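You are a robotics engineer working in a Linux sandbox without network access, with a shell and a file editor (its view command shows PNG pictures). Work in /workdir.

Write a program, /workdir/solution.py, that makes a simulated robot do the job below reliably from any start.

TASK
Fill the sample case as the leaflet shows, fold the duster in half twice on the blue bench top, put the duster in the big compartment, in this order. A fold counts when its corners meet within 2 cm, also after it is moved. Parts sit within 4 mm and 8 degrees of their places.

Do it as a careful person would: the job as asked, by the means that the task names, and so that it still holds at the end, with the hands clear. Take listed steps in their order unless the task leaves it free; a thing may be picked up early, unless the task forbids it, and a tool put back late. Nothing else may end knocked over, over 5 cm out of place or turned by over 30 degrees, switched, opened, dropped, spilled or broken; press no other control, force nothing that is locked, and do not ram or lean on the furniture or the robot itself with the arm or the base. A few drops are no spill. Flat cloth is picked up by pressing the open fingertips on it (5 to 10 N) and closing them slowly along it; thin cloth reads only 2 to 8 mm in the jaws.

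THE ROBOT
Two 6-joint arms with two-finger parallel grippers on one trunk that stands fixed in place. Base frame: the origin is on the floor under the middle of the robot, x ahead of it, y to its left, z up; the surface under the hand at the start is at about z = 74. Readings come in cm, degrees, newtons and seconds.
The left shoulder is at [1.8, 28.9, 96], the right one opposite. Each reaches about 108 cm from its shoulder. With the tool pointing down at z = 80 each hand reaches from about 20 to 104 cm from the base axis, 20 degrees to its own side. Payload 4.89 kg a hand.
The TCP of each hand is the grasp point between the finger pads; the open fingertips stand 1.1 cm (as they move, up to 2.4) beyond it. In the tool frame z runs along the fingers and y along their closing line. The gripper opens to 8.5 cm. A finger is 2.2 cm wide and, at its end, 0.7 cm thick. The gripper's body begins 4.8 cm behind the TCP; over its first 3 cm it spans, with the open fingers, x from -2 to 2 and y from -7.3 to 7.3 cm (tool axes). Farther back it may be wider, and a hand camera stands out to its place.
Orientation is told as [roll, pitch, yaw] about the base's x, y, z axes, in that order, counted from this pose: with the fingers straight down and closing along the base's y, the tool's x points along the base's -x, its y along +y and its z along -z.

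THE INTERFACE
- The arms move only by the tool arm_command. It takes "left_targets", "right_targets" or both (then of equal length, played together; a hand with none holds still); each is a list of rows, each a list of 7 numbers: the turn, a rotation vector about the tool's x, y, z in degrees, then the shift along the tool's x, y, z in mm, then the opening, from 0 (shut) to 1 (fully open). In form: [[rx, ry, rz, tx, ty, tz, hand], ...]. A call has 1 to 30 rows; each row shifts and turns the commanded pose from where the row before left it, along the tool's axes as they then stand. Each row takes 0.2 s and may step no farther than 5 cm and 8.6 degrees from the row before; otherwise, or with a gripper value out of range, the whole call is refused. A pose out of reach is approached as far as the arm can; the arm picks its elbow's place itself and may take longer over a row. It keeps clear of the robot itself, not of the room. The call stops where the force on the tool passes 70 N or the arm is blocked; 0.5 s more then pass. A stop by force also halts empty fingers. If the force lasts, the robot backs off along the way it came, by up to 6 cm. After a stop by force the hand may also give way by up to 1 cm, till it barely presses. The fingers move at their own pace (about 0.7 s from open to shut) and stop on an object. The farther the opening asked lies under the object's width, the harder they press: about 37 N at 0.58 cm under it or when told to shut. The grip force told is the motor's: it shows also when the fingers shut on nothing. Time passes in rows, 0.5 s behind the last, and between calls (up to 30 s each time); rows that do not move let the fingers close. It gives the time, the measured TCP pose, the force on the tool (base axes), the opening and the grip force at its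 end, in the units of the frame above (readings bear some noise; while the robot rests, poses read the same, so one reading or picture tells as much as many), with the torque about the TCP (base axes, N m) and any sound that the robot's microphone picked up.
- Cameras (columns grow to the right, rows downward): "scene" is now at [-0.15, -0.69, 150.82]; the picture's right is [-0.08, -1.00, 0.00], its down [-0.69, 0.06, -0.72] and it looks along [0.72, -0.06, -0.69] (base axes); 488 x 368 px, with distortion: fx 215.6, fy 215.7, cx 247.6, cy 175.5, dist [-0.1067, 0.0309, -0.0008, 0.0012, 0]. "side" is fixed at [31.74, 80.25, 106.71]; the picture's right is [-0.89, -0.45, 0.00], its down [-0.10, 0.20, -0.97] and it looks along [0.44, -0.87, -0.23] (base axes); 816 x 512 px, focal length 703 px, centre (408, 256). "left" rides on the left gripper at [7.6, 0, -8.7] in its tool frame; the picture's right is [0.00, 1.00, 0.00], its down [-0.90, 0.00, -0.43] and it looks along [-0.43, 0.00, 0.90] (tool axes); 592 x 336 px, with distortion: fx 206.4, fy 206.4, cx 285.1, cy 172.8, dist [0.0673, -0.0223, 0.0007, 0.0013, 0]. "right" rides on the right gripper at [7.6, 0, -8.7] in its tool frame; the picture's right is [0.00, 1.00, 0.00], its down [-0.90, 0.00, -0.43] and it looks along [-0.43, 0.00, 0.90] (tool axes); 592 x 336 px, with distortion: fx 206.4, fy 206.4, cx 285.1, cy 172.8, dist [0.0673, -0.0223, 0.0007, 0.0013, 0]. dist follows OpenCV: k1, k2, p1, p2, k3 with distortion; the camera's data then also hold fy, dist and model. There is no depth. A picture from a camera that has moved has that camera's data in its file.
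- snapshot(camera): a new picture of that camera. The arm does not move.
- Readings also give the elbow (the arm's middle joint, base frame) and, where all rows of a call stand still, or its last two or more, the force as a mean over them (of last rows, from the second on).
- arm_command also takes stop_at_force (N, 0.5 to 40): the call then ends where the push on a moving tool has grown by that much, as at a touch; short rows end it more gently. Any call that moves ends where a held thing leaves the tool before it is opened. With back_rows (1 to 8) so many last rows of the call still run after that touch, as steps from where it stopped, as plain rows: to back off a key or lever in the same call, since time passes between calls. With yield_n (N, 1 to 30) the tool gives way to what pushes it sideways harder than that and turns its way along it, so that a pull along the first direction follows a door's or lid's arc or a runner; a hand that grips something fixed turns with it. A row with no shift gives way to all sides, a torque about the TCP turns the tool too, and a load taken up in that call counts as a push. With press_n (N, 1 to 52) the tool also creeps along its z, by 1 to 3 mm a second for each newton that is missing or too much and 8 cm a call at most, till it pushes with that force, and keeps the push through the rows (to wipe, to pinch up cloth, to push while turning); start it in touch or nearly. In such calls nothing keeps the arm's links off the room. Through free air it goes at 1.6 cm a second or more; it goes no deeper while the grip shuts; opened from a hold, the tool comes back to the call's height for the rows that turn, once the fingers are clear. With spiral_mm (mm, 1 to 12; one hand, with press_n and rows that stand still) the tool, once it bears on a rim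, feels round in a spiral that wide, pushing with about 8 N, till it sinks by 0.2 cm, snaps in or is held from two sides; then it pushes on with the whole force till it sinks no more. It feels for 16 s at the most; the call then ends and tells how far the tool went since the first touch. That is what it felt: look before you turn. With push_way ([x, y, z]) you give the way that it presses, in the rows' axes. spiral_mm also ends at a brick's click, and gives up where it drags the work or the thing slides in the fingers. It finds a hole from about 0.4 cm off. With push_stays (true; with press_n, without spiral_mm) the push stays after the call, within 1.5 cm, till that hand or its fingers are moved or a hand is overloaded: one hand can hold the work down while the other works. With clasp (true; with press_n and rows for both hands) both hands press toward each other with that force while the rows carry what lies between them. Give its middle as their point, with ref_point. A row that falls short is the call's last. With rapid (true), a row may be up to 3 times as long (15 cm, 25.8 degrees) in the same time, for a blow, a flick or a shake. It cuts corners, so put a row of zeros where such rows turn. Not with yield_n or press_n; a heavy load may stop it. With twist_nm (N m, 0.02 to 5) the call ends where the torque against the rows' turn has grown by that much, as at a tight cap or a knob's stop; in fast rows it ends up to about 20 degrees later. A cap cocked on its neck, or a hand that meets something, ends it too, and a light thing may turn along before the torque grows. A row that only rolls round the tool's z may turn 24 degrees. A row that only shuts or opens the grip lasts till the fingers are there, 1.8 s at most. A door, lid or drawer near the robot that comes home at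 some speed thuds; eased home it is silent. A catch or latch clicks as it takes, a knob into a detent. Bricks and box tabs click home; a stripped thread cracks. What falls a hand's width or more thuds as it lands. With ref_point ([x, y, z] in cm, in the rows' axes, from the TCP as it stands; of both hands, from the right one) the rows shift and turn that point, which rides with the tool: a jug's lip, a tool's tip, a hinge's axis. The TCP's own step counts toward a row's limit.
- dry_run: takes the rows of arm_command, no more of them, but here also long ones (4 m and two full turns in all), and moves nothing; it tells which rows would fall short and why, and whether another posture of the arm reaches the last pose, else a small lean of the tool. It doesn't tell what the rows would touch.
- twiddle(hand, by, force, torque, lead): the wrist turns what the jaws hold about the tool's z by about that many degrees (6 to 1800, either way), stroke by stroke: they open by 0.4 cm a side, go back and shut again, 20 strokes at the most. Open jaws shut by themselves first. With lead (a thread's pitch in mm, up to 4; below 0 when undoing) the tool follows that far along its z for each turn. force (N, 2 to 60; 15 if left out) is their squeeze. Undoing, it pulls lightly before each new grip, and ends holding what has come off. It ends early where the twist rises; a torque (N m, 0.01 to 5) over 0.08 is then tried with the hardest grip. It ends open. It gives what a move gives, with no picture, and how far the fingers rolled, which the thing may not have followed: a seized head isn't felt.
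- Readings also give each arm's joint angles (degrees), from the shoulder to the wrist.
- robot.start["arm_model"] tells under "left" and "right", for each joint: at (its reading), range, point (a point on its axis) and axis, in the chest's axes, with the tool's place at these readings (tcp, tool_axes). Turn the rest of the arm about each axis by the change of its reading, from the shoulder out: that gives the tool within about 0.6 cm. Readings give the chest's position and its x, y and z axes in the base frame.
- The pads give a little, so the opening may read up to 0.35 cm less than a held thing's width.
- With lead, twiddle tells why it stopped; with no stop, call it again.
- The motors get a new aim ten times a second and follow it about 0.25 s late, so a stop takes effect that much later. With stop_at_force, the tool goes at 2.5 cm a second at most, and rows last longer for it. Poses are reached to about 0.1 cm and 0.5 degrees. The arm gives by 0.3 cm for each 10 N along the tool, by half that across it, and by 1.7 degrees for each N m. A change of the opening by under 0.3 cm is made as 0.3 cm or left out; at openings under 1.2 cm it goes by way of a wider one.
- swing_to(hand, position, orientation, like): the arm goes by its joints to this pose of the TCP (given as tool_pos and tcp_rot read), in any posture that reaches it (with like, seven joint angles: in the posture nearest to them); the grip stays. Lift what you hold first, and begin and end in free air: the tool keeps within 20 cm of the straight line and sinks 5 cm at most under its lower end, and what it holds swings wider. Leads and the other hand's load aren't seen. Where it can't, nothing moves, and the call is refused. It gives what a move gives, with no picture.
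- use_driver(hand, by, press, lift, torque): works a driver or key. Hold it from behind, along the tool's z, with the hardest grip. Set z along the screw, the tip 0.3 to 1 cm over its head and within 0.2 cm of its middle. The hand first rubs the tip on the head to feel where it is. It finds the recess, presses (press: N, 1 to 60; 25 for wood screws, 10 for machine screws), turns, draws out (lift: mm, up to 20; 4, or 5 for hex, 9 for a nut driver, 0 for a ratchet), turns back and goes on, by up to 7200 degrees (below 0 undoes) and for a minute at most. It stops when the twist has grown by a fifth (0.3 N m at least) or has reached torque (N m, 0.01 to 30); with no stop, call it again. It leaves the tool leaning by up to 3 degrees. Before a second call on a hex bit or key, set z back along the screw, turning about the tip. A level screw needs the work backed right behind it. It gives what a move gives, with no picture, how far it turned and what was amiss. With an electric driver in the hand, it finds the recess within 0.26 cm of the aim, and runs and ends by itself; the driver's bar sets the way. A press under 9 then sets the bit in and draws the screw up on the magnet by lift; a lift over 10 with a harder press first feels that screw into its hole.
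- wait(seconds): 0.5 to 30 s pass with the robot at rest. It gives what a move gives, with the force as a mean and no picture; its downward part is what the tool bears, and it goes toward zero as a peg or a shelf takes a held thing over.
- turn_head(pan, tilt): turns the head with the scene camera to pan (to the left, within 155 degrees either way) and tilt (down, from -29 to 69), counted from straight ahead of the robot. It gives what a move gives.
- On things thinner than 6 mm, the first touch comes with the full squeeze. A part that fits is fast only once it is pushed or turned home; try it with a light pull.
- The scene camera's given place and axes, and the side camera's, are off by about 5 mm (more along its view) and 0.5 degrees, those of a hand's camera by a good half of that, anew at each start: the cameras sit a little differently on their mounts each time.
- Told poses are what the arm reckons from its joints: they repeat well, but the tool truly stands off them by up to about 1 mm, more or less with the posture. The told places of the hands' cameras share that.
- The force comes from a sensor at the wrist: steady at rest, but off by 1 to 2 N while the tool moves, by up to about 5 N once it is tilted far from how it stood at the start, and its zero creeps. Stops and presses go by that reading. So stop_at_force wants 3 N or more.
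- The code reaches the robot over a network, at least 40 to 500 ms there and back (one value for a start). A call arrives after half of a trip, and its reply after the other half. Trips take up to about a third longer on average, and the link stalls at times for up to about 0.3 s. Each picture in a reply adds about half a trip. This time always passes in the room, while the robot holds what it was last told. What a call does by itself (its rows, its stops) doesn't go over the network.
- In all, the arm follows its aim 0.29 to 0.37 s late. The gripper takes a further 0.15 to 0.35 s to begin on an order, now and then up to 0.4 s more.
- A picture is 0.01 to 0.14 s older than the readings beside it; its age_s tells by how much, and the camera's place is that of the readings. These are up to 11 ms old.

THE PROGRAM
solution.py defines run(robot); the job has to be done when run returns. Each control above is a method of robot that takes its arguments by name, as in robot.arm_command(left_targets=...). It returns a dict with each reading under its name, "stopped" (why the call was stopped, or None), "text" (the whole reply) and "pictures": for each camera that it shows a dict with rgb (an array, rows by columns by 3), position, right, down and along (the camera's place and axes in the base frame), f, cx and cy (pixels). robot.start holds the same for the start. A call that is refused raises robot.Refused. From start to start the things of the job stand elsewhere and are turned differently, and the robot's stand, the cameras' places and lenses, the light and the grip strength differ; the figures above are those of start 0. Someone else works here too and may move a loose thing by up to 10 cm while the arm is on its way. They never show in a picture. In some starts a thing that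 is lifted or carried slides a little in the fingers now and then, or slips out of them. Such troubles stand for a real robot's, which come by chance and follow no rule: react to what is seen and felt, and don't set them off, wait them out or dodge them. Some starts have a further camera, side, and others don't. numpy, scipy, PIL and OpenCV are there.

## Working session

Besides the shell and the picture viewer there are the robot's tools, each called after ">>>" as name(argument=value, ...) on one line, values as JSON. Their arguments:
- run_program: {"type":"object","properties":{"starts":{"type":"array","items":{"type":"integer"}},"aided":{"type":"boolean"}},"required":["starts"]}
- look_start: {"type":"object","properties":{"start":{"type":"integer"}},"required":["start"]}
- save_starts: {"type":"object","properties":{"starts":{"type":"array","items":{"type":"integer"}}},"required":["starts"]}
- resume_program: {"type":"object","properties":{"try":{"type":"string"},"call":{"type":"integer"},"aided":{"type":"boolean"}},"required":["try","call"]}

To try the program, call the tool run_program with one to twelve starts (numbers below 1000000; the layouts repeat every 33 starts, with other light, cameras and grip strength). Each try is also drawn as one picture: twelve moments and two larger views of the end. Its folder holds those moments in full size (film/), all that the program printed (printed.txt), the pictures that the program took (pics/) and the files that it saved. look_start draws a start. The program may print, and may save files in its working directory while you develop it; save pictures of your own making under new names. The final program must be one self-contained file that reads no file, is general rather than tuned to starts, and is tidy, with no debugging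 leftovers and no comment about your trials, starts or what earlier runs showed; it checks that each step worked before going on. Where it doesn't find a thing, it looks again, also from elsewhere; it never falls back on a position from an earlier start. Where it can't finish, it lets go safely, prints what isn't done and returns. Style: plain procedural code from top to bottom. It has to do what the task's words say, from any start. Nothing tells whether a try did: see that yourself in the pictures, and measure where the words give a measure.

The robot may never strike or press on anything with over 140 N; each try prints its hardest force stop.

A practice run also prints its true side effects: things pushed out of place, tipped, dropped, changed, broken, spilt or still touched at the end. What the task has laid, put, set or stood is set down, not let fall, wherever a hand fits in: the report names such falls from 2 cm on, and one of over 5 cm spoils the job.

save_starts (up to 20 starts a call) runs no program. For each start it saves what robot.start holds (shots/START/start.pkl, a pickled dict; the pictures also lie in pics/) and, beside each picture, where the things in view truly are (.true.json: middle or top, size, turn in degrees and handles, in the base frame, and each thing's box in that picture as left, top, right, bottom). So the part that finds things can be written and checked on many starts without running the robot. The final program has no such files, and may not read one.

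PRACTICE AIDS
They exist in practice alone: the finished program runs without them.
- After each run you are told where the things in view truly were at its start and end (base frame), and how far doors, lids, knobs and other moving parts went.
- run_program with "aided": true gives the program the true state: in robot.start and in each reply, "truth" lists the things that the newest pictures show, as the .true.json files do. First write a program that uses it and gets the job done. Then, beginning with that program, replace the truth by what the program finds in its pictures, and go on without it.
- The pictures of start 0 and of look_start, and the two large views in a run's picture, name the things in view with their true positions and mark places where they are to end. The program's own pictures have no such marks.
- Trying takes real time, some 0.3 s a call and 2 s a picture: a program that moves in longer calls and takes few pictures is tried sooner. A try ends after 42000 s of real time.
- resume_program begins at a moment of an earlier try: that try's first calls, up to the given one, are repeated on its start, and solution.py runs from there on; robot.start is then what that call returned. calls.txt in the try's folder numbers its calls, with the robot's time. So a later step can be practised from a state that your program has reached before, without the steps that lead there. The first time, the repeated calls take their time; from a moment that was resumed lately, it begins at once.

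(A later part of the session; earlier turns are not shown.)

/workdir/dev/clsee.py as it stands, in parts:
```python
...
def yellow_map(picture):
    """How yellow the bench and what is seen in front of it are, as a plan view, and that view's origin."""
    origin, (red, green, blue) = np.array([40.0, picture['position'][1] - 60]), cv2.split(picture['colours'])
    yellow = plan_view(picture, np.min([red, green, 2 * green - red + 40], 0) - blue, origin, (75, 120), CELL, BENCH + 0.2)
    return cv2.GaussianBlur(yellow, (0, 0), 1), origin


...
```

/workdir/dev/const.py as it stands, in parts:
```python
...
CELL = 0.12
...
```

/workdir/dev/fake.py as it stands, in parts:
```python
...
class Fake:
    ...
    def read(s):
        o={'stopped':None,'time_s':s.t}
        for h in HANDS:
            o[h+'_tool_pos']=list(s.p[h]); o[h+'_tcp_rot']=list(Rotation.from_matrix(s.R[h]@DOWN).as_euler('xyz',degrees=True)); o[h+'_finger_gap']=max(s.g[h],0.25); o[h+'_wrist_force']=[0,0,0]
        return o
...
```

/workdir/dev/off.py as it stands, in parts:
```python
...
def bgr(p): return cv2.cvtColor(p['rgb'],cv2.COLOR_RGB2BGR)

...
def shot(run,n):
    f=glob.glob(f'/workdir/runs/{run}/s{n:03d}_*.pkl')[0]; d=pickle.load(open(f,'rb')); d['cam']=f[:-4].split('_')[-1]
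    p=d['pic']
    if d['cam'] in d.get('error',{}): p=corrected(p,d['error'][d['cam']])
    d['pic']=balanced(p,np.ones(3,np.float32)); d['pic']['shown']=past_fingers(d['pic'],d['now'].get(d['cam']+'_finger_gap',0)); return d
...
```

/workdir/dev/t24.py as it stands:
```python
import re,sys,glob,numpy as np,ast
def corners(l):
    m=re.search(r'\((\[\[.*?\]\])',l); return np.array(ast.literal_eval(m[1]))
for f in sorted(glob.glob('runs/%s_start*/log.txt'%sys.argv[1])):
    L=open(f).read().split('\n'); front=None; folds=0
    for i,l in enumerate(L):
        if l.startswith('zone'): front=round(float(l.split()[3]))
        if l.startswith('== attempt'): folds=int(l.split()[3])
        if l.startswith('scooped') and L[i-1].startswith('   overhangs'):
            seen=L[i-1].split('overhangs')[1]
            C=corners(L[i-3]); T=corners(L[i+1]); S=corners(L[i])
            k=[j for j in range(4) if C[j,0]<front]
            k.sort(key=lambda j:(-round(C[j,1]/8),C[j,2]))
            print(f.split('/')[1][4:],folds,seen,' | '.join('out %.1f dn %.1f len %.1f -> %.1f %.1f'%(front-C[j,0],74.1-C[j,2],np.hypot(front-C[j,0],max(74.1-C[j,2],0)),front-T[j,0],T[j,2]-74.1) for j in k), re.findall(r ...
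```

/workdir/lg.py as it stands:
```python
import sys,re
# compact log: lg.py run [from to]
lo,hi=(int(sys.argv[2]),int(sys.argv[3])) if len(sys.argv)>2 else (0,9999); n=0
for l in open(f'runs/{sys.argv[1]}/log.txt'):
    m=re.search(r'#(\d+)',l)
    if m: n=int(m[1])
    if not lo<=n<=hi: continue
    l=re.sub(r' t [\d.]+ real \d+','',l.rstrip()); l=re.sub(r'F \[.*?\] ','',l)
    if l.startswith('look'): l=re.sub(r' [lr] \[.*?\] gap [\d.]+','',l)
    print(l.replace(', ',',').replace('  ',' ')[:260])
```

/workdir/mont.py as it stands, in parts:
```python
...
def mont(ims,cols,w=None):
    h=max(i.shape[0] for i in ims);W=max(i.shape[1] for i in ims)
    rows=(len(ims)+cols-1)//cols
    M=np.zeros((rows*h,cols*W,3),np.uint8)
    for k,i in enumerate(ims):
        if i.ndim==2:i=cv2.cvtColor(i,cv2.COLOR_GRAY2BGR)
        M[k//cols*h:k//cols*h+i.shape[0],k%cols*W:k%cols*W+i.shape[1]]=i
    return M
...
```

```bash
cd /workdir && python3 tl.py 018_start36 018_start37 018_start38 018_start54 018_start44; python3 dev/t24.py 018
```

```text
018_start36 STOP 9 (left hand): the held thing left the tool STOP 4 (left hand): the held thing left the tool STOP 7 (right hand): the held thing left the tool [right -2.71 front 58.05 {'sideways': 0}] L356 
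  A0/0 box[18.2,15.24]0.79 p#359(0.24) e9.7 e3.4 e1.1 e0.5 d4.0 t#373(0.21) e1.9 e1.0 e-0.5 R384 d4.3 t#388(0.17) e0.7 R395 spread 0 True 653.4 L399 
  A0/0 box[30.96,25.74]0.83 L401 edge[59.02,-21.86,5.59]29.43 slid L406 edge[57.18,-22.14,-0.67]29.13 slid L411 edge[56.99,-21.58,-2.07]29.03 slid L416 edge[57.1,-21.51,-2.09]28.78 slid L421 edge[57.34,-21.68,-1.15]28.97 slid L426 edge[57.37,-21.64,-0.39]28.7 slid L431 edge[57.47,-21.56,-0.23]28.4 slid L436 edge[57.68,-21.74,-0.94]27.95 slid fold 0 False 731.6 L442 
  A0/0 box[29.45,13.96]0.78 p#445(0.28) side e7.5 e1.2 e0.6 d4.2 t#457(0.38) e-2.6 e2.0 e0.7 R470 d3.6 t#474(0.21) e2.0 e0.2 R483 spread 0 True 811.4 L487 
  A0/0 box[29.69,27.1]0.91 L489 edge[60.68,-16.59,-11.65]29.62 slid L494 edge[56.71,-21.79,-1.62]29.27 slid L499 edge[56.62,-21.45,-1.58]28.88 slid L504 edge[56.67,-21.66,0.47]29.06 slid L509 edge[56.91,-22.02,-0.04]28.95 slid L514 edge[57.07,-21.62,0.49]29.18 slid L519 edge[57.48,-21.56,0.62]29.32 slid L524 edge[57.77,-21.67,-0.16]29.24 slid fold 0 False 889.8 L530 
  A0/0 box[29.17,18.29]0.88 p#533(0.24) side e8.8 e5.3 e-0.1 d3.3 t#545(0.24) e1.7 e1.7 e1.2 e1.1 e0.2 R560 d4.0 t#564(0.21) e3.5 e-0.6 R573 spread 0 True 967.4 L577 
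  A0/0 box[29.61,25.3]0.96 L579 edge[59.34,-21.52,-2.63]29.12 slid L584 edge[56.43,-21.56,0.76]28.97 t#587(0.17,0.24)
018_start37 [left 18.01 front 58.05 {'sideways': 1}] L246 
  A0/0 box[19.54,13.98]0.82 p#249(0.33) e8.1 e3.6 e0.5 d4.0 t#261(0.21) e0.6 R268 d4.1 t#272(0.21) e0.3 R279 spread 0 True 535.7 L283 
  A0/0 box[27.8,25.28]0.79 L285 edge[63.78,34.19,25.91]28.82 slid L290 edge[61.31,34.85,9.95]28.94 slid L295 edge[56.85,36.49,-0.32]28.7 slid L300 edge[56.92,37.06,-1.83]28.5 slid L305 edge[57.03,37.13,-1.08]28.01 slid L310 edge[57.22,36.76,-0.93]27.87 slid L315 edge[57.67,36.68,-1.05]27.25 slid L320 edge[57.7,36.97,-1.19]26.52 slid fold 0 False 632.3 L326 
  A0/0 box[26.72,13.25]0.78 p#329(0.27) side e7.6 e2.6 e1.4 e0.0 d3.2 t#343(0.21) e-0.9 e2.3 e0.8 R356 d4.7 t#360(0.21) e1.4 e-0.6 R369 spread 0 True 736.1 L373 
  A0/0 box[29.59,29.4]0.9 L375 edge[59.17,36.9,-6.67]29.19 slid L380 edge[56.09,37.33,-1.03]28.51 t#383(0.21,0.21) below R392 fold 1 True 797.8 L396 
  A0/1 box[29.87,14.79]0.96 fit [29.87, 14.53, 14.54] [29.1, 28.7, 0.54, 0.22, 28.6, 29.2] 0.3 L398 edge[68.43,20.65,89.43]14.7 slid L403 edge[59.93,35.47,7.75]15.78 slid L408 edge[55.77,30.43,-0.54]15.13 slid L413 edge[55.88,29.93,0.57]15.03 t#416(0.33,0.27) below R425 fold 2 True 885.0 L430 
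  A0/2 box[15.12,14.79]0.97 fit [15.12, 14.71, 14.77] [0.5, 0.22, 0.36, 0.3, 0.14, 0.32] 0.8 L432 edge[60.97,30.66,-5.13]15.13 slid L437 edge[55.72,30.0,0.0]15.0 slid L442 edge[56.02,29.93,0.57]15.13 t#445(0.48,0.48) R450 stow 3 True 953.3 L454 
  A0/2 box[16.23,15.35]0.93 fit [16.23, 14.4, 15.35] [0.42, 0.22, 0.28, 0.22, 0.14, 0.41] 0.8
018_start38 STOP 7 (right hand): the held thing left the tool [right -12.76 front 58.05 {'sideways': 0}] L246 
  A0/0 box[20.15,13.12]0.71 p#249(0.45) e-0.6 d2.8 t#257(0.25) e-6.8 e1.8 e1.3 e0.5 R272 d3.5 t#276(0.2) e0.8 R283 spread 0 True 439.7 L287 
  A0/0 box[29.59,29.05]0.87 L289 edge[58.47,-31.38,4.33]29.38 slid L294 edge[57.13,-31.68,1.26]29.37 slid L299 edge[57.15,-31.67,1.15]29.33 slid L304 edge[57.18,-31.65,1.22]29.33 slid L309 edge[57.16,-31.65,1.18]29.4 slid L314 edge[57.11,-31.66,1.07]29.3 slid L319 edge[57.12,-31.65,1.18]29.3 slid L324 edge[57.14,-31.63,1.19]29.34 slid fold 0 False 516.3 L330 
  A0/0 box[29.94,29.33]0.91 L332 edge[57.11,-31.7,1.17]29.34 slid L337 edge[57.15,-31.64,1.09]29.38 slid L342 edge[57.12,-31.7,1.18]29.33 slid L347 edge[57.13,-31.66,1.06]29.32 slid L352 edge[57.1,-31.68,1.15]29.33 slid L357 edge[57.09,-31.67,1.12]29.36 slid L362 edge[57.14,-31.64,1.41]29.19 slid L367 edge[57.15,-31.66,1.5]29.07 slid fold 0 False 591.0 L373 
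  A0/0 box[29.89,29.2]0.91 p#376(0.2) side e8.3 e3.1 e1.4 e0.5 d3.8 t#390(0.2) e-2.6 e2.2 e1.1 e-0.2 R405 d4.6 t#409(0.2) e1.2 e-0.4 R418 spread 0 True 675.2 L422 
  A0/0 box[26.55,26.09]0.86 p#425(0.25) side e9.6 e3.0 e0.0 d3.2 t#437(0.17) e3.9 e3.0 e2.5 e0.7 R450 d4.7 t#454(0.2) e3.0 e-0.1 R463 spread 0 True 752.2 L467 
  A0/0 box[29.72,25.37]0.95 L469 edge[58.79,-34.18,2.38]29.29 slid L474 edge[58.81,-34.13,2.3]29.26 slid L479 edge[58.84,-34.24,2.35]29.42 slid L484 edge[58.77,-34.18,2.37]29.3 slid L489 edge[58.85,-34.21,2.3]29.29 slid L494 edge[58.82,-34.24,2.4]29.32 slid L499 edge[58.8,-34.17,2.31]29.27 slid L504 edge[58.79,-34.18,2.37]29.32 slid fold 0 False 831.7 L510 
  A0/0 box[29.46,25.48]0.95 L512 edge[57.41,-32.67,-2.82]29.36 slid L517 edge[57.46,-32.68,-2.79]29.41 slid L522 edge[57.46,-32.68,-2.74]29.37 slid L527 edge[57.86,-32.75,-1.82]29.34 slid L532 edge[57.52,-32.32,-3.3]29.35 slid L537 edge[57.07,-32.19,-3.13]28.61 slid L542 edge[57.09,-32.25,-3.07]28.69 slid L547 edge[57.06,-32.21,-3.12]28.68 slid fold 0 False 903.4 L553 
  A0/0 box[29.49,25.36]0.95 p#556(0.25) side e8.4 e2.6 e-0.5 d2.2 t#568(0.2) e-4.3 e4.0 e2.4 e0.1 R583 d4.3 t#587(0.2) e1.6 e-0.5 R596 spread 0 True 987.1 L600 
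  A0/0 box[26.28,25.65]0.88
018_start54 [right -8.82 front 58.05 {'sideways': 0}] L240 
  A0/0 box[20.3,15.43]0.79 p#243(0.24) e7.9 e0.2 d3.6 t#253(0.19) e0.4 R260 d4.1 t#264(0.29) e2.2 e-0.5 R273 spread 0 True 433.2 L277 
  A0/0 box[29.22,28.91]0.89 L279 edge[59.85,-26.75,4.39]29.25 slid L284 edge[56.82,-28.09,1.08]29.0 slid L289 edge[56.67,-27.79,-1.14]29.05 slid L294 edge[56.69,-27.6,-1.5]28.74 slid L299 edge[56.8,-27.65,-1.86]28.5 slid L304 edge[57.25,-27.87,-1.8]28.64 slid L309 edge[57.35,-27.91,-1.86]28.43 slid L314 edge[57.41,-27.83,-0.18]28.6 slid fold 0 False 509.2 L320 
  A0/0 box[28.07,20.92]0.87 p#323(0.24) side e9.4 e2.6 e1.6 e0.4 d3.6 t#337(0.24) e0.7 R344 d4.2 t#348(0.29) e0.8 R355 spread 0 True 577.5 L359 
  A0/0 box[29.09,25.33]0.89 L361 edge[59.06,-28.1,-4.93]29.42 slid L366 edge[57.18,-27.23,-0.83]28.53 slid L371 edge[57.28,-28.17,0.75]29.0 slid L376 edge[57.31,-27.92,0.35]29.19 slid L381 edge[57.53,-27.92,0.14]29.05 slid L386 edge[57.7,-27.72,0.92]28.58 slid L391 edge[57.74,-28.03,0.53]28.43 slid L396 edge[57.78,-28.23,0.41]28.12 slid fold 0 False 652.7 L402 
  A0/0 box[27.7,10.43]0.9 p#405(0.24) side e10.1 e0.5 d3.2 t#415(0.19) e2.8 e3.1 e1.6 e0.0 R428 d3.5 t#432(0.24) e3.6 e-0.4 R441 spread 0 True 723.0 L445 
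  A0/0 box[29.88,29.38]0.96 L447 edge[59.44,-26.74,-3.35]28.75 slid L452 edge[56.95,-27.88,3.31]29.04 slid L457 edge[56.82,-28.16,2.66]29.14 slid L462 edge[56.93,-27.95,1.6]28.77 slid L467 edge[57.09,-27.93,1.92]28.73 slid L472 edge[57.47,-27.53,0.72]29.41 slid L477 edge[57.43,-28.03,1.3]29.49 slid L482 edge[57.35,-28.05,0.84]29.43 slid fold 0 False 798.6 L488 
  A0/0 box[29.15,17.69]0.93 p#491(0.24) side e9.2 e3.0 e1.2 e0.2 d2.9 t#505(0.24) e2.5 e1.8 e0.8 R516 d3.8 t#520(0.19) e2.0 e-0.4 R529 spread 0 True 871.6 L533 
  A0/0 box[28.78,26.73]0.82 L535 edge[61.29,-25.69,-10.61]28.95 slid L540 edge[56.2,-27.46,0.86]28.22 t#543(0.19,0.29) below below fold 0 False 928.6 R559 L563 
  A0/0 box[30.51,14.74]0.94 p#566(0.0) side R569 spread 0 False 960.0 L572 
  A0/0 box[30.36,14.75]0.93 p#575(0.29) side e13.6 e1.6 e0.0 d3.5 t#587(0.19)
018_start44 STOP 3 (right hand): the held thing left the tool [right -8.91 front 58.1 {'sideways': 0}] L233 
  A0/0 box[20.06,11.55]0.74 p#236(1.0) e8.0 e1.9 e1.4 e0.3 d3.7 t#250(0.19) e1.0 e-0.3 R259 d3.5 t#263(0.19) e1.1 e-0.2 R272 spread 0 True 412.8 L276 
  A0/0 box[29.25,29.02]0.8 L278 edge[59.66,-27.84,3.88]29.32 slid L283 edge[56.66,-28.1,1.27]29.18 t#286(0.19,0.19) below R295 fold 1 True 462.0 L301 
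  A0/1 box[30.59,15.35]0.94 fit [30.59, 14.77, 15.26] [28.81, 29.0, 1.39, 1.87, 29.55, 28.33] 0.2 L303 edge[67.41,-44.18,88.43]15.6 slid L308 edge[60.42,-28.35,2.97]15.56 slid L313 edge[55.59,-20.75,-2.0]15.26 slid L318 edge[55.81,-20.65,-2.23]15.34 t#321(0.27,0.32) below R330 fold 2 True 534.0 L335 
  A0/2 box[15.92,14.9]0.96 fit [15.92, 14.86, 14.79] [0.95, 0.89, 2.15, 2.42, 1.6, 2.77] 0.7 p#338(0.32) side e-3.7 e2.0 e0.8 d4.0 t#352(0.57) e-10.0 e2.2 e1.6 e0.1 R367 d4.2 t#371(0.43) STOP 9 (left hand): the held thing left the tool ! spread 0 False 615.2 R378 L381 
  A0/0 box[14.68,14.11]0.75 p#384(0.41) e-1.1 e1.7 e0.4 d3.4 t#398(0.32) e-4.5 e1.0 e0.7 R411 d4.6 t#415(0.32) e-12.6 e2.1 e-0.1 spread 0 False 713.2 R429 L433 
  A0/0 box[30.8,12.67]0.75 p#436(0.35) e7.3 e3.1 e-0.1 d3.3 t#448(0.27) e-4.0 e2.2 e0.9 e-0.3 R463 d3.0 t#467(0.19) e1.5 e0.5 R476 spread 0 True 807.9 L480 
  A0/0 box[29.83,29.1]0.94 L482 edge[58.7,-25.41,-5.24]29.03 slid L487 edge[56.3,-27.88,-1.02]29.25 t#490(0.19,0.19) below R499 fold 1 True 856.2 L504 
  A0/1 box[29.91,14.81]0.96 fit [29.91, 14.65, 14.43] [28.62, 29.01, 0.36, 0.51, 28.92, 28.7] 1.5 L506 edge[68.1,-12.93,-87.72]14.77 slid L511 edge[60.28,-27.05,-3.92]15.14 slid
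start33 0  [1.87, 1.87] out 2.1 dn 1.2 len 2.4 -> 2.5 1.7 | out 1.7 dn 1.1 len 2.0 -> 2.2 1.3 ['0.18', '0.18']
start33 1  [2.11, 1.75] out 1.5 dn 0.4 len 1.6 -> 1.7 1.1 | out 1.0 dn 0.3 len 1.0 -> 1.2 0.6 ['0.89', '0.3']
start33 2  [2.11, 1.99] out 1.9 dn 0.3 len 1.9 -> 2.0 1.1 | out 1.3 dn 0.3 len 1.3 -> 1.5 0.7 | out 1.7 dn -0.2 len 1.7 -> 1.8 1.3 | out 1.3 dn -0.2 len 1.3 -> 1.5 0.9 ['0.44', '0.52']
start34 0  [1.85, 1.8] out 1.6 dn 0.7 len 1.7 -> 2.0 1.2 | out 2.0 dn 2.2 len 3.0 -> 0.8 0.5 ['0.21', '0.28']
start34 1  [2.09, 2.23] out 2.1 dn 1.1 len 2.4 -> 2.3 1.3 | out 2.2 dn 1.0 len 2.4 -> 2.6 1.6 ['0.28', '0.28']
start34 2  [2.09, 2.09] out 1.8 dn 0.9 len 2.0 -> 1.9 1.0 | out 2.0 dn 0.3 len 2.0 -> 1.9 1.2 | out 2.1 dn 0.2 len 2.1 -> 2.0 1.4 | out 1.9 dn -0.1 len 1.9 -> 1.8 1.4 ['0.45', '0.49']
start36 0  [1.73, 1.61] out 1.8 dn 1.2 len 2.2 -> 2.2 1.4 | out 1.6 dn 1.2 len 2.0 -> 2.0 1.1 ['0.17', '0.24']
start37 0  [1.73, 2.09] out 1.6 dn 0.9 len 1.8 -> 1.9 1.4 | out 2.0 dn 1.9 len 2.8 -> 2.8 1.5 ['0.21', '0.21']
start37 1  [2.21, 2.09] out 2.0 dn 0.6 len 2.1 -> 2.1 1.2 | out 2.0 dn 0.4 len 2.0 -> 2.3 1.5 ['0.33', '0.27']
start37 2  [1.85, 1.97] out 1.8 dn 0.6 len 1.9 -> 1.9 1.0 | out 1.6 dn 0.3 len 1.6 -> 1.8 1.0 | out 1.9 dn -0.4 len 1.9 -> 1.9 1.2 | out 1.6 dn -0.6 len 1.6 -> 1.8 1.2 ['0.48', '0.48']
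start42 0  [1.81, 1.83] out 1.9 dn 1.1 len 2.2 -> 1.9 1.7 | out 1.8 dn 0.9 len 2.0 -> 2.2 1.4 ['0.2', '0.2']
start42 1  [2.31, 1.83] out 1.2 dn 0.4 len 1.3 -> 1.3 0.9 | out 1.8 dn -0.2 len 1.8 -> 1.7 1.3 ['1.0', '0.29']
start42 2  [2.19, 2.19] out 2.2 dn 0.4 len 2.2 -> 2.1 1.5 | out 1.8 dn 0.4 len 1.8 -> 1.7 1.2 | out 1.9 dn -0.2 len 1.9 -> 1.7 1.4 | out 2.1 dn -0.6 len 2.1 -> 1.9 1.6 ['0.48', '0.44']
start44 0  [1.78, 1.47] out 1.8 dn 1.7 len 2.5 -> 1.6 0.7 | out 1.0 dn 0.2 len 1.0 -> 1.5 0.9 ['0.19', '0.19']
start44 1  [2.02, 2.5] out 2.1 dn 0.5 len 2.2 -> 2.2 1.3 | out 1.6 dn 0.4 len 1.6 -> 2.1 1.3 ['0.27', '0.32']
start44 0  [1.66, 1.9] out 1.5 dn 1.3 len 2.0 -> 1.9 1.2 | out 2.0 dn 0.7 len 2.1 -> 2.4 1.7 ['0.19', '0.19']
start45 0  [1.78, 2.14] out 1.5 dn 1.1 len 1.9 -> 1.9 1.3 | out 2.0 dn 1.2 len 2.3 -> 2.3 1.9 ['0.21', '0.21']
start45 1  [2.14, 2.26] out 2.0 dn 0.9 len 2.2 -> 2.3 1.4 | out 2.1 dn 0.7 len 2.2 -> 2.6 1.6 ['0.24', '0.32']
start45 2  [2.14, 1.9] out 0.8 dn 0.1 len 0.8 -> 1.1 0.6 | out 1.0 dn -0.2 len 1.0 -> 1.4 0.8 | out 2.0 dn -0.3 len 2.0 -> 2.3 1.5 | out 2.0 dn -0.4 len 2.0 -> 2.3 1.6 ['0.49', '0.53']
start50 0  [2.0, 1.8] out 2.0 dn 1.3 len 2.4 -> 2.5 1.4 | out 1.7 dn 0.9 len 1.9 -> 2.0 1.2 ['0.2', '0.2']
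start50 1  [2.36, 2.12] out 2.1 dn 0.4 len 2.1 -> 2.2 1.5 | out 1.4 dn 0.3 len 1.4 -> 1.6 1.0 ['0.35', '0.33']
start50 2  [2.0, 2.12] out 2.2 dn 0.4 len 2.2 -> 2.4 1.5 | out 1.4 dn 0.4 len 1.5 -> 1.6 0.9 | out 1.8 dn -0.4 len 1.8 -> 2.0 1.4 | out 1.9 dn -0.6 len 1.9 -> 2.0 1.5 ['0.53', '0.53']
start54 0  [2.05, 1.61] out 1.9 dn 1.3 len 2.3 -> 2.4 1.4 | out 1.8 dn 2.1 len 2.8 -> 0.7 0.3 ['0.19', '0.29']
start63 0  [1.25, 1.97] out 0.9 dn 2.7 len 2.8 -> 0.2 -0.1 | out 1.8 dn 1.2 len 2.2 -> 2.5 1.4 ['0.25', '0.19']
start63 1  [2.21, 2.21] out 2.0 dn 1.2 len 2.3 -> 2.3 1.4 | out 2.0 dn 0.4 len 2.0 -> 2.1 1.4 ['0.43', '0.28']
start63 2  [2.01, 2.33] out 2.2 dn 0.8 len 2.3 -> 2.2 1.3 | out 2.1 dn 0.6 len 2.2 -> 2.1 1.4 | out 2.4 dn 0.5 len 2.5 -> 2.3 1.7 | out 1.9 dn -0.1 len 1.9 -> 1.8 1.5 ['0.47', '0.47']
start64 0  [1.8, 2.28] out 1.4 dn 1.5 len 2.1 -> 2.4 1.4 | out 2.1 dn 0.5 len 2.2 -> 2.3 1.6 ['0.21', '0.21']
start64 1  [1.53, 2.52] out 1.1 dn 1.1 len 1.6 -> 1.5 0.8 | out 1.2 dn 0.8 len 1.4 -> 1.9 1.2 ['0.32', '0.76']
start64 2  [2.16, 1.92] out 1.5 dn 0.3 len 1.5 -> 1.7 1.0 | out 2.0 dn 0.3 len 2.0 -> 2.3 1.4 | out 1.7 dn 0.1 len 1.7 -> 2.0 1.3 | out 1.6 dn -0.2 len 1.6 -> 2.0 1.5 ['0.51', '0.47']
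```

```bash
cd /workdir && python3 lg.py 018_start36 399 442; python3 lg.py 018_start54 277 320
```

```text
look #399 ([[80.5,-36.6,76.3],[77.7,-9.3,74.3],[57.4,-7.7,74.9],[60.5,-36.6,74.1]],0.76,76.6)
== attempt 0 0
== box 0 [70.67,-22.32,92.32] [30.96,25.74] 0.83
look #401 ([[80.5,-36.6,76.3],[77.7,-9.3,74.3],[57.4,-7.7,74.9],[60.5,-36.6,74.1]],0.76,76.6)
  edge [59.02,-21.86,5.59] 29.43
  overhangs [0.53,-1.69]
slid #403 r [60.7,-21.7,75.4,0.4,0.3,0.0] gap 8.05 ([[77.8,-37.2,75.8],[75.5,-9.8,74.3],[56.6,-7.7,71.6],[57.2,-36.7,73.9]],0.73,76.1)
look #406 ([[77.9,-37.2,75.8],[75.4,-9.8,74.3],[56.6,-7.7,71.6],[57.2,-36.7,73.9]],0.73,76.1)
  edge [57.18,-22.14,-0.67] 29.13
  overhangs [1.05,1.49]
slid #408 r [60.6,-21.8,75.4,-0.1,-0.1,0.0] gap 8.08 ([[76.9,-37.0,75.8],[74.5,-9.6,74.3],[56.9,-7.2,70.7],[56.7,-36.3,73.0]],0.7,76.1)
look #411 ([[76.8,-37.0,75.8],[74.4,-9.6,74.3],[56.9,-7.2,70.7],[56.7,-36.3,73.0]],0.7,76.0)
  edge [56.99,-21.58,-2.07] 29.03
  overhangs [0.77,1.61]
slid #413 r [60.7,-21.7,75.4,-0.0,0.6,-0.1] gap 8.08 ([[76.2,-36.7,75.8],[73.2,-9.3,74.3],[57.3,-7.4,69.3],[56.7,-36.4,72.1]],0.66,76.0)
look #416 ([[76.2,-36.7,75.8],[73.2,-9.3,74.3],[57.3,-7.4,69.3],[56.7,-36.3,72.0]],0.66,76.0)
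  edge [57.1,-21.51,-2.09] 28.78
  overhangs [0.77,1.49]
slid #418 r [60.6,-21.7,75.4,-0.5,0.4,-0.0] gap 8.08 ([[75.3,-36.3,75.8],[71.8,-9.1,74.3],[57.5,-7.6,67.9],[56.9,-36.5,71.2]],0.62,76.0)
look #421 ([[75.3,-36.3,75.8],[71.7,-9.1,74.3],[57.4,-7.6,67.8],[56.9,-36.5,71.1]],0.62,76.0)
  edge [57.34,-21.68,-1.15] 28.97
  overhangs [0.69,1.01]
slid #423 r [60.7,-21.7,75.4,-0.5,0.5,-0.1] gap 8.08 ([[74.0,-36.2,75.7],[70.1,-9.0,74.3],[57.9,-7.8,66.2],[57.3,-36.6,69.6]],0.57,76.0)
look #426 ([[73.9,-36.2,75.8],[70.0,-9.0,74.3],[57.9,-7.8,66.2],[57.2,-36.6,69.6]],0.57,76.0)
  edge [57.37,-21.64,-0.39] 28.7
  overhangs [0.89,0.89]
slid #428 r [60.7,-21.7,75.4,-0.0,0.2,0.0] gap 8.08 ([[72.5,-36.2,75.8],[68.5,-9.0,74.3],[58.4,-8.1,64.7],[57.5,-36.7,68.1]],0.52,76.1)
look #431 ([[72.4,-36.2,75.8],[68.5,-9.0,74.3],[58.2,-8.0,64.6],[57.5,-36.7,68.1]],0.52,76.0)
  edge [57.47,-21.56,-0.23] 28.4
  overhangs [0.89,0.79]
slid #433 r [60.6,-21.7,75.4,0.1,0.2,0.0] gap 8.08 ([[71.0,-36.3,75.8],[66.5,-9.0,74.3],[57.9,-8.8,62.3],[57.1,-37.0,66.8]],0.47,76.1)
look #436 ([[70.9,-36.2,75.8],[66.5,-9.0,74.3],[58.5,-8.8,62.3],[57.9,-37.1,66.7]],0.46,76.1)
  edge [57.68,-21.74,-0.94] 27.95
  overhangs [0.53,0.89]
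slid #438 r [60.6,-21.7,75.4,0.1,0.1,0.0] gap 8.08 ([[69.4,-36.1,75.8],[65.0,-8.9,74.3],[59.0,-8.9,60.8],[57.6,-37.0,65.1]],0.42,76.1)
== fold 0 False 731.6
look #442 ([[68.9,-36.2,75.8],[65.0,-8.9,74.3],[58.8,-8.5,60.8],[57.7,-36.8,64.5]],0.41,76.1)
== attempt 0 0
== box 0 [64.08,-22.12,92.55] [29.45,13.96] 0.78
look #277 ([[87.4,-41.3,74.3],[60.8,-41.4,74.1],[58.7,-12.0,74.1],[86.7,-15.4,75.8]],0.89,75.8)
== attempt 0 0
== box 0 [73.08,-26.99,178.81] [29.22,28.91] 0.89
look #279 ([[87.4,-41.3,74.3],[60.8,-41.4,74.1],[58.7,-12.0,74.1],[86.7,-15.4,75.8]],0.89,75.8)
  edge [59.85,-26.75,4.39] 29.25
  overhangs [-0.67,-2.23]
slid #281 r [60.6,-27.8,75.4,0.0,-0.1,0.0] gap 8.11 ([[83.9,-42.3,74.3],[57.1,-42.7,74.0],[56.4,-13.3,71.9],[83.2,-16.4,75.8]],0.85,75.8)
look #284 ([[83.9,-42.3,74.3],[57.1,-42.6,74.0],[56.4,-13.3,71.8],[83.2,-16.4,75.8]],0.86,75.8)
  edge [56.82,-28.09,1.08] 29.0
  overhangs [1.49,1.4]
slid #286 r [60.6,-27.9,75.4,0.0,0.3,0.1] gap 8.11 ([[83.1,-42.3,74.3],[56.5,-42.4,73.3],[56.6,-13.0,71.2],[82.6,-16.6,75.8]],0.83,75.8)
look #289 ([[83.1,-42.4,74.3],[56.5,-42.3,73.3],[56.7,-13.0,71.2],[82.6,-16.6,75.8]],0.83,75.8)
  edge [56.67,-27.79,-1.14] 29.05
  overhangs [1.25,1.73]
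slid #291 r [60.6,-27.8,75.4,-0.1,0.2,-0.0] gap 8.11 ([[82.5,-42.2,74.3],[56.4,-42.4,72.6],[57.0,-13.0,70.4],[81.8,-16.5,75.8]],0.8,75.8)
look #294 ([[82.5,-42.2,74.3],[56.4,-42.4,72.5],[56.9,-13.0,70.4],[81.8,-16.5,75.8]],0.8,75.8)
  edge [56.69,-27.6,-1.5] 28.74
  overhangs [1.13,1.85]
slid #296 r [60.6,-27.8,75.4,-0.0,0.1,0.0] gap 8.11 ([[82.0,-42.1,74.3],[56.5,-42.5,71.9],[57.5,-13.3,69.5],[81.0,-16.4,75.8]],0.78,75.8)
look #299 ([[82.0,-42.1,74.3],[56.4,-42.5,71.9],[57.3,-13.3,69.5],[81.0,-16.4,75.8]],0.78,75.8)
  edge [56.8,-27.65,-1.86] 28.5
  overhangs [1.13,1.85]
slid #301 r [60.6,-27.8,75.4,-0.1,0.1,0.1] gap 8.11 ([[81.5,-41.8,74.3],[56.7,-42.7,71.5],[57.9,-13.8,68.2],[80.0,-16.1,75.8]],0.77,75.8)
look #304 ([[81.5,-41.8,74.3],[56.7,-42.7,71.4],[58.1,-13.6,68.2],[80.0,-16.1,75.8]],0.75,75.8)
  edge [57.25,-27.87,-1.8] 28.64
  overhangs [0.79,1.61]
slid #306 r [60.7,-27.8,75.4,-0.5,0.1,-0.0] gap 8.11 ([[80.7,-41.4,74.3],[56.7,-42.6,70.6],[58.4,-13.8,66.8],[78.6,-15.6,75.8]],0.72,75.8)
look #309 ([[80.7,-41.4,74.3],[56.6,-42.6,70.5],[58.4,-13.8,66.8],[78.6,-15.6,75.8]],0.72,75.8)
  edge [57.35,-27.91,-1.86] 28.43
  overhangs [0.7,1.61]
slid #311 r [60.7,-27.8,75.4,-0.3,0.1,-0.0] gap 8.11 ([[79.8,-41.0,74.3],[57.1,-42.6,69.7],[58.3,-13.7,65.8],[77.4,-15.3,75.8]],0.68,75.8)
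look #314 ([[79.8,-41.0,74.3],[57.1,-42.6,69.6],[57.9,-13.7,65.7],[77.3,-15.3,75.8]],0.67,75.8)
  edge [57.41,-27.83,-0.18] 28.6
  overhangs [0.89,1.36]
slid #316 r [60.7,-27.8,75.4,0.0,-0.1,0.0] gap 8.11 ([[78.8,-40.6,74.3],[57.4,-42.6,68.5],[58.4,-13.9,64.2],[75.9,-14.9,75.8]],0.63,75.8)
== fold 0 False 509.2
look #320 ([[78.7,-40.5,74.3],[57.4,-42.7,68.5],[58.4,-14.1,63.7],[75.7,-14.8,75.8]],0.62,75.8)
== attempt 0 0
== box 0 [67.49,-27.23,93.0] [28.07,20.92] 0.87
```

```bash
cd /workdir && ls shots | tr '\n' ' '; cat mont.py; cat > dev/t29.py <<'E'
exec(open('/workdir/dev/off.py').read())
ims=[]
for r in sorted(glob.glob('/workdir/runs/018_start*')):
    run=os.path.basename(r)
    fs=sorted(glob.glob(r+'/s*_scene.pkl'))
    if len(fs)<2: continue
    d=shot(run,int(os.path.basename(fs[1])[1:4])); front=d['front']
    Y,o=yellow_map(d['pic'])
    rows=[int((front-k-40)/CELL) for k in (0.5,1,2,3,4,6,10)]
    print(run,front,[int(np.percentile(Y[k,150:-150],95)) for k in rows])
    d=shot(run,int(os.path.basename(fs[-1])[1:4]))
    ims.append(bgr(d['pic'])[120:,:])
mont(ims[:9],3,'/workdir/tmp/a.png')
E
python3 dev/t29.py
```

```text
0 1 10 11 12 13 14 15 16 17 18 19 2 20 21 22 23 24 25 26 27 28 29 3 30 31 32 4 5 6 7 8 9 import sys,cv2,numpy as np
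def mont(ims,cols,w=None):
    h=max(i.shape[0] for i in ims);W=max(i.shape[1] for i in ims)
    rows=(len(ims)+cols-1)//cols
    M=np.zeros((rows*h,cols*W,3),np.uint8)
    for k,i in enumerate(ims):
        if i.ndim==2:i=cv2.cvtColor(i,cv2.COLOR_GRAY2BGR)
        M[k//cols*h:k//cols*h+i.shape[0],k%cols*W:k%cols*W+i.shape[1]]=i
    return M
if __name__=='__main__':
    out=sys.argv[1];cols=int(sys.argv[2]);sc=float(sys.argv[3])
    ims=[]
    for f in sys.argv[4:]:
        i=cv2.imread(f);i=cv2.resize(i,None,fx=sc,fy=sc,interpolation=cv2.INTER_CUBIC if sc>1 else cv2.INTER_AREA)
        cv2.putText(i,f[-28:],(3,12),0,0.4,(0,255,255),1);ims.append(i)
    cv2.imwrite(out,mont(ims,cols))
018_start33 57.95 [-71, -61, -29, -10, -6, 47, -12]
018_start34 58.05 [-74, -68, -41, -12, -8, 59, -13]
018_start36 58.05 [-70, -58, -16, -6, 9, 57, -8]
018_start37 58.05 [-74, -67, -39, -9, -5, 45, -9]
018_start38 58.05 [-83, -76, -47, -13, -8, 56, -9]
018_start42 58.15 [-71, -62, -31, -7, -4, 52, -12]
018_start44 58.1 [-72, -66, -38, -8, -7, 57, -11]
018_start45 58.1 [-76, -68, -43, -11, -5, 66, -17]
018_start50 63.0 [-72, -66, -48, -9, -4, 0, -5]
018_start54 58.05 [-79, -71, -45, -14, -3, 41, -6]
018_start63 58.05 [-72, -61, -19, -4, -4, 58, -9]
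018_start64 58.0 [-74, -67, -43, -9, -4, 53, -8]
```

```bash
cd /workdir && sed -i "s#^mont(ims\[:9\],3,'/workdir/tmp/a.png')#cv2.imwrite('/workdir/tmp/a.png',mont(ims[:9],3))#" dev/t29.py && python3 dev/t29.py >/dev/null
```

```text
(no output)
```

View /workdir/tmp/a.png

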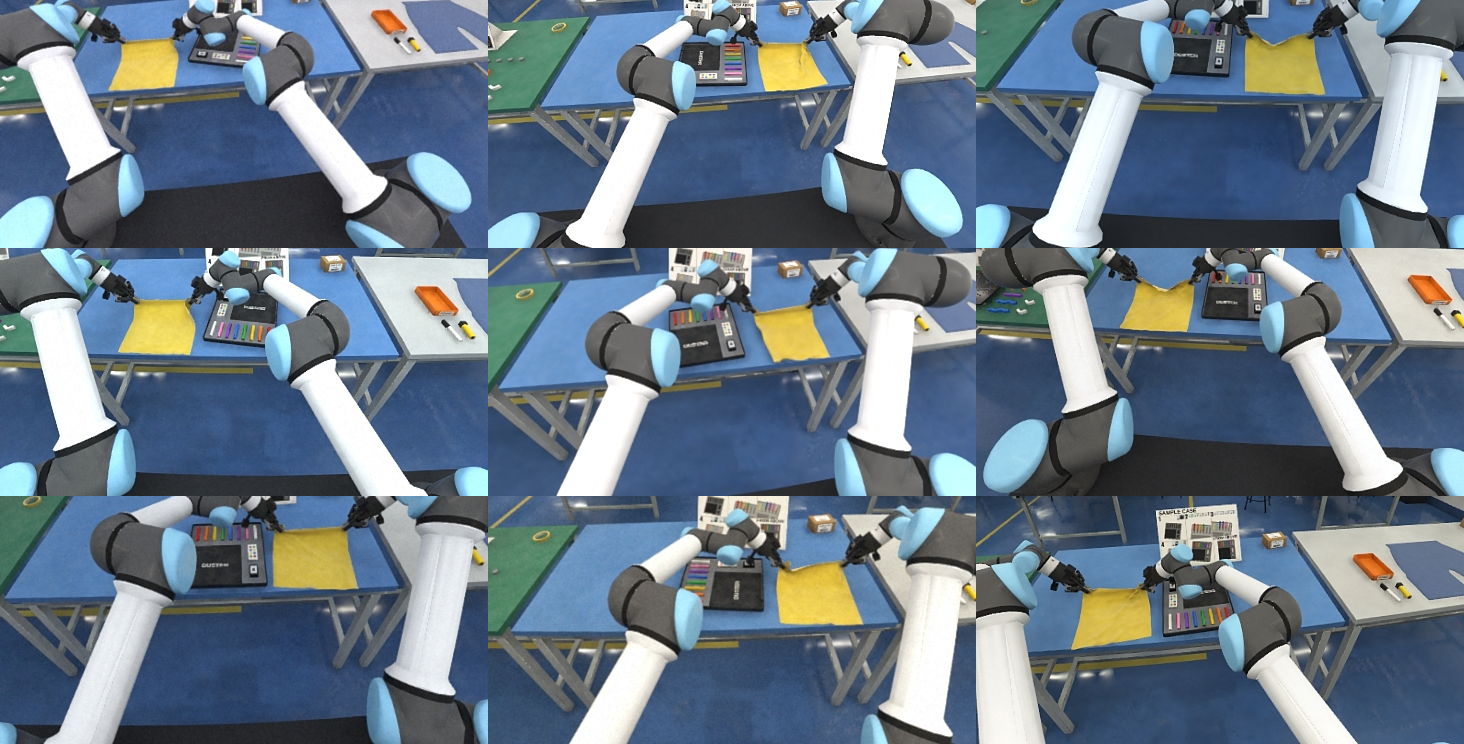

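```bash
cd /workdir && grep -n -A22 "^battery pack" runs/018_start63/log.txt | head -80; grep -h -B0 "   check" runs/018_start*/log.txt | awk 'NF>4' ; grep -h "^slid" runs/018_start3[347]/log.txt | cut -c1-110 | head -30
```

```text
123:battery pack [91.2, -33.51, 74.0, 132.89, 0.0] #189 329.1
124-   way ('right', 0) (np.float64(448.2456197476542), 9.0)
125-   seen [91.28, -33.81, 73.99, 133.32, 0.05] for [91.2, -33.51, 74.0, 132.89, 0.0]
126-   touch -0.01
127-   gap 3.01
128-   case [77.01, 1.53, 358.2] 0.88 [0.01, 0.06, -0.02, 0.0, -0.01, -0.0]
129-   in hand [0.15, 0.0, -0.17] [-0.01, -0.03] 1.0 0.78
130-   entry [-0.02, 0.06]
131-   dipped [0.09, -0.07] [-0.6, -0.8, -1.1]
132-   half [0.1, 2.9, -0.6]
133-   depth 0.26 -0.03 [-0.5, 2.6, 0.9]
134-   outcome in
135-   case [76.85, 1.45, 358.3] 1.0 [-0.02, 0.03, -0.04, -0.02, -0.02, -0.0]
136-   check 0.78 [0.23, -0.28] 5.34
137-   case [76.8, 1.46, 358.31] 0.8 [0.01, -0.0, 0.01, -0.0, -0.0, -0.0]
138-   check 0.84 [0.06, -0.31] 4.31
139-   case [76.78, 1.5, 358.1] 0.9 [-0.01, -0.02, 0.03, 0.02, -0.03, -0.02]
140-   case [76.8, 1.6, 358.22] 0.9 [-0.02, -0.01, 0.01, 0.01, -0.01, 0.01]
141-   case [76.84, 1.44, 358.18] 0.88 [0.02, -0.04, 0.06, 0.0, -0.02, -0.02]
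142-   case [76.77, 1.49, 358.15] 1.0 [-0.01, 0.01, 0.01, 0.01, -0.02, -0.0]
143-   case [76.87, 1.6, 358.27] 0.88 [-0.02, -0.01, -0.0, 0.01, -0.01, 0.0]
144-   case [76.78, 1.45, 358.16] 0.86 [0.02, -0.01, 0.03, 0.0, -0.03, -0.02]
145-   case [76.86, 1.81, 358.07] 0.91 [-0.05, 0.0, -0.02, 0.01, -0.05, -0.01]
146:battery pack [114.88, 96.44, 73.99, 125.67, -0.01] #226 399.9
147:battery pack [114.88, 96.44, 73.99, 125.67, -0.01] #226 399.9
148:battery pack [114.88, 96.44, 73.99, 125.67, -0.01] #226 399.9
149:battery pack [114.88, 96.44, 73.99, 125.67, -0.01] #226 399.9
150:battery pack [114.88, 96.44, 73.99, 125.67, -0.01] #226 399.9
151:battery pack [114.88, 96.44, 73.99, 125.67, -0.01] #226 399.9
152:battery pack [114.88, 96.44, 73.99, 125.67, -0.01] #226 399.9
153-remote [80.3, -23.99, 74.0, 172.59, 0.01] #226 399.9
154-   way ('right', 10) (np.float64(448.0749464628319), 9.0)
155-   seen [80.25, -24.78, 73.98, 172.92, 0.28] for [80.3, -23.99, 74.0, 172.59, 0.01]
156-   touch -0.01
157-   gap 3.41
158-   case [76.97, 1.54, 358.21] 0.92 [0.02, 0.06, -0.02, 0.01, -0.0, 0.01]
159-   in hand [0.22, 0.02, -0.11] [-0.04, -1.26] 0.81 0.62
160-   entry [0.01, -0.02]
161-   dipped [0.01, 0.01] [-0.8, -0.4, -0.3]
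162-   half [-0.9, 3.6, -0.3]
163-   depth 0.72 -0.06 [-0.4, 0.8, -0.7]
164-   outcome in
165-   case [76.87, 1.58, 358.3] 1.0 [-0.02, 0.01, -0.04, 0.0, -0.01, -0.0]
166-   check 1.0 [-0.13, 0.11] -0.18
167-   case [76.78, 1.57, 358.16] 0.95 [0.0, 0.0, 0.02, -0.0, -0.0, -0.01]
168-   case [76.76, 1.57, 358.14] 0.95 [-0.0, -0.01, 0.01, 0.01, -0.0, -0.0]
169-final [0.86, 0.93, 0.89, 0.83, 0.59, 0.84, 1.0, 0.66, 0.85, 0.62]
170:battery pack [114.88, 96.44, 73.99, 125.67, -0.01] #248 443.0
171:battery pack [114.88, 96.44, 73.99, 125.67, -0.01] #248 443.0
172:battery pack [114.88, 96.44, 73.99, 125.67, -0.01] #248 443.0
173:battery pack [114.88, 96.44, 73.99, 125.67, -0.01] #248 443.0
174:battery pack [114.88, 96.44, 73.99, 125.67, -0.01] #248 443.0
175:battery pack [114.88, 96.44, 73.99, 125.67, -0.01] #248 443.0
176:battery pack [114.88, 96.44, 73.99, 125.67, -0.01] #248 443.0
177:battery pack [114.88, 96.44, 73.99, 125.67, -0.01] #248 443.0
178-   case [76.77, 1.57, 358.23] 0.95 [-0.0, -0.01, 0.01, 0.01, 0.0, 0.01]
179-   case [76.77, 1.57, 358.24] 0.95 [-0.0, -0.01, 0.02, 0.01, 0.0, 0.0]
180-final [0.82, 0.98, 0.98, 0.9, 0.64, 0.8, 1.0, 0.67, 0.87, 0.69]
181:battery pack [114.88, 96.44, 73.99, 125.67, -0.01] #250 449.2
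182:battery pack [114.88, 96.44, 73.99, 125.67, -0.01] #250 449.2
183:battery pack [114.88, 96.44, 73.99, 125.67, -0.01] #250 449.2
184:battery pack [114.88, 96.44, 73.99, 125.67, -0.01] #250 449.2
185:battery pack [114.88, 96.44, 73.99, 125.67, -0.01] #250 449.2
186:battery pack [114.88, 96.44, 73.99, 125.67, -0.01] #250 449.2
187:battery pack [114.88, 96.44, 73.99, 125.67, -0.01] #250 449.2
188:battery pack [114.88, 96.44, 73.99, 125.67, -0.01] #250 449.2
189-   case [76.78, 1.57, 358.17] 0.95 [-0.0, -0.01, 0.02, 0.01, -0.0, -0.0]
190-   case [76.78, 1.57, 358.16] 0.95 [-0.0, -0.01, 0.02, 0.01, -0.0, 0.0]
191-final [0.79, 0.91, 0.97, 0.88, 0.71, 0.85, 1.0, 0.75, 0.86, 0.67]
192-left over ['battery pack'] 455.1 1505
193-head [0.8, 0.09, 0.0] 0.91 [0.4, 0.09, 0.08]
194-zone left 18.53 58.05 {'sideways': 1}
195-look #260 t 470.6 real 1566 l [72.2, 34.7, 106.6, 0.4, -0.2, -0.0] F [0.3, 0.1, -0.5] gap 8.53  ([[80.2, 39.8, 75.6], [87.0, 35.6, 74.1], [93.6, 30.2, 74.1], [82.2, 37.6, 77.1]], 0.19, 80.7)
196-== attempt 0 0
197-== box 0 [88.44, 31.9, 99.0] [18.77, 12.34] 0.72
198-pinched #263 t 481.1 real 1696 l [86.7, 29.4, 81.6, 88.4, -0.1, 0.1] F [-0.1, -0.2, -0.8] gap 0.31  ([[80.8, 37.7, 74.6], [88.1, 35.6, 74.1], [94.1, 30.5, 74.1], [82.9, 35.9, 76.8]], 0.19, 82.0)
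199-   side False
200-brought #265 t 485.4 real 1762 l [52.0, 32.8, 116.2, 90.0, 0.2, -0.2] F [0.0, -0.3, -0.8] gap 0.31  ([[48.2, 39.1, 105.7], [49.9, 28.3, 97.0], [54.7, 33.6, 101.4], [49.5, 37.7, 109.1]], 0.14, 116.5)
201-   most 33
202-brought #266 t 490.0 real 1813 l [70.0, 32.5, 82.5, 89.9, 0.1, -0.2] F [-0.1, -0.2, -0.5] gap 0.31  ([[63.8, 39.2, 74.4], [55.9, 27.8, 70.6], [63.5, 36.8, 74.1], [66.0, 37.4, 77.1]], 0.27, 82.8)
   check 1.0 [0.05, -0.01] -0.29
   check 0.94 [0.07, -0.06] -0.2
   check 1.0 [0.1, 0.1] -0.02
   check 1.0 [0.07, -0.04] -0.1
   check 1.0 [0.0, -0.02] -0.51
   check 1.0 [-0.04, 0.16] -0.61
   check 1.0 [0.1, 0.05] -0.15
   check 1.0 [0.22, -0.22] 0.07
   check 1.0 [-0.1, -0.02] -0.11
   check 1.0 [-0.01, 0.13] -0.58
   check 1.0 [0.0, 0.01] 0.53
   check 0.97 [-0.09, 0.09] 0.44
   check 1.0 [-0.07, 0.11] 0.1
   check 1.0 [-0.06, -0.12] 0.48
   check 1.0 [-0.07, -0.08] -0.44
   check 1.0 [-0.11, 0.08] -0.26
   check 1.0 [0.08, -0.05] 0.23
   check 1.0 [0.09, -0.1] -0.33
   check 1.0 [-0.06, -0.0] 0.18
   check 1.0 [-0.12, -0.07] 0.31
   check 0.78 [0.23, -0.28] 5.34
   check 0.84 [0.06, -0.31] 4.31
   check 1.0 [-0.13, 0.11] -0.18
   check 1.0 [0.09, 0.12] -0.16
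   check 0.78 [0.03, -0.1] -0.56
slid #347 t 611.1 real 3464 l [60.6, 39.6, 75.4, -0.1, 0.5, -0.0] F [2.3, -0.6, 4.7] gap 8.07  ([[84.9, 24.9, 
slid #370 t 671.5 real 3877 l [74.9, 39.6, 75.5, 0.0, -0.1, -0.2] F [0.1, -0.4, 5.1] gap 8.07  ([[86.2, 29.8, 
slid #375 t 681.7 real 3935 l [60.5, 32.7, 75.4, -0.1, 0.3, 0.3] F [1.7, 0.8, 4.0] gap 8.07  ([[85.7, 28.3, 74
slid #398 t 739.4 real 4345 l [60.5, 32.7, 75.6, 0.1, 0.5, -0.2] F [2.1, -0.5, 4.7] gap 8.07  ([[55.6, 25.5, 7
slid #403 t 748.1 real 4398 l [60.4, 32.6, 75.6, 0.0, 0.0, 0.1] F [-0.4, -0.9, 3.0] gap 8.07  ([[56.1, 25.4, 7
slid #345 t 518.6 real 2663 r [60.6, -33.2, 75.4, -0.1, 0.3, -0.0] F [1.4, -1.6, 5.0] gap 8.08  ([[85.7, -20.6
slid #368 t 574.9 real 3051 r [75.1, -33.2, 75.5, 0.2, 0.0, -0.1] F [0.2, -0.4, 2.8] gap 8.08  ([[60.6, -40.2,
slid #373 t 584.4 real 3107 r [60.5, -26.2, 75.5, -0.3, 0.2, -0.2] F [0.7, -2.2, 3.6] gap 8.08  ([[56.0, -33.7
slid #397 t 640.1 real 3559 r [60.6, -26.2, 75.6, -0.0, 0.1, -0.3] F [0.6, -1.0, 4.3] gap 8.08  ([[55.6, -33.5
slid #402 t 648.0 real 3612 r [60.6, -26.3, 75.6, 0.0, 0.0, -0.2] F [-0.8, -1.0, 2.9] gap 8.05  ([[55.9, -33.5
slid #287 t 558.7 real 2435 l [75.1, 37.0, 75.4, 0.0, 0.3, 0.0] F [0.4, 0.4, 4.2] gap 8.07  ([[75.2, 19.6, 74.
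slid #292 t 569.6 real 2490 l [60.6, 37.0, 75.4, -0.0, 0.0, 0.1] F [1.7, -0.7, 4.6] gap 8.07  ([[67.4, 20.5, 7
slid #297 t 579.5 real 2534 l [60.6, 37.0, 75.4, 0.3, 0.2, 0.0] F [1.2, -0.3, 4.8] gap 8.07  ([[66.6, 20.8, 74
slid #302 t 589.8 real 2577 l [60.6, 37.0, 75.4, -0.1, 0.3, -0.1] F [1.9, 0.2, 5.0] gap 8.07  ([[66.0, 20.9, 7
slid #307 t 600.1 real 2618 l [60.6, 36.9, 75.4, -0.2, 0.3, -0.0] F [1.7, -0.1, 2.9] gap 8.04  ([[65.1, 20.9, 
slid #312 t 610.2 real 2673 l [60.6, 37.0, 75.4, -0.2, -0.1, 0.0] F [1.3, -0.6, 4.1] gap 8.07  ([[64.0, 21.1, 
slid #317 t 620.5 real 2737 l [60.7, 37.0, 75.5, 0.4, -0.1, -0.5] F [1.5, -0.6, 3.6] gap 8.07  ([[62.5, 21.4, 
slid #322 t 630.8 real 2793 l [60.6, 37.0, 75.5, 0.1, 0.1, -0.1] F [1.8, 0.4, 3.3] gap 8.04  ([[60.6, 21.5, 74
slid #377 t 758.9 real 3899 l [60.6, 36.9, 75.4, 0.3, 0.1, 0.0] F [1.5, -0.1, 4.1] gap 8.01  ([[55.8, 22.5, 72
slid #400 t 825.8 real 4341 l [75.1, 37.0, 75.5, 0.1, -0.0, 0.2] F [-0.3, -0.5, 3.8] gap 8.07  ([[59.9, 43.4, 
slid #405 t 837.2 real 4388 l [60.6, 30.0, 75.5, 0.0, 0.1, 0.2] F [1.3, 0.9, 4.1] gap 8.07  ([[56.3, 37.9, 74.
slid #410 t 847.1 real 4441 l [60.6, 30.1, 75.5, 0.2, -0.1, 0.2] F [0.1, 0.8, 4.0] gap 8.07  ([[56.2, 37.4, 74
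slid #434 t 910.9 real 4994 l [60.6, 30.1, 75.6, -0.3, 0.1, 0.3] F [1.7, -0.5, 3.5] gap 8.07  ([[56.2, 37.1, 7
slid #439 t 920.9 real 5079 l [60.5, 29.9, 75.6, 0.1, -0.1, 0.2] F [-0.6, -0.6, 2.4] gap 8.07  ([[56.5, 37.0, 
```

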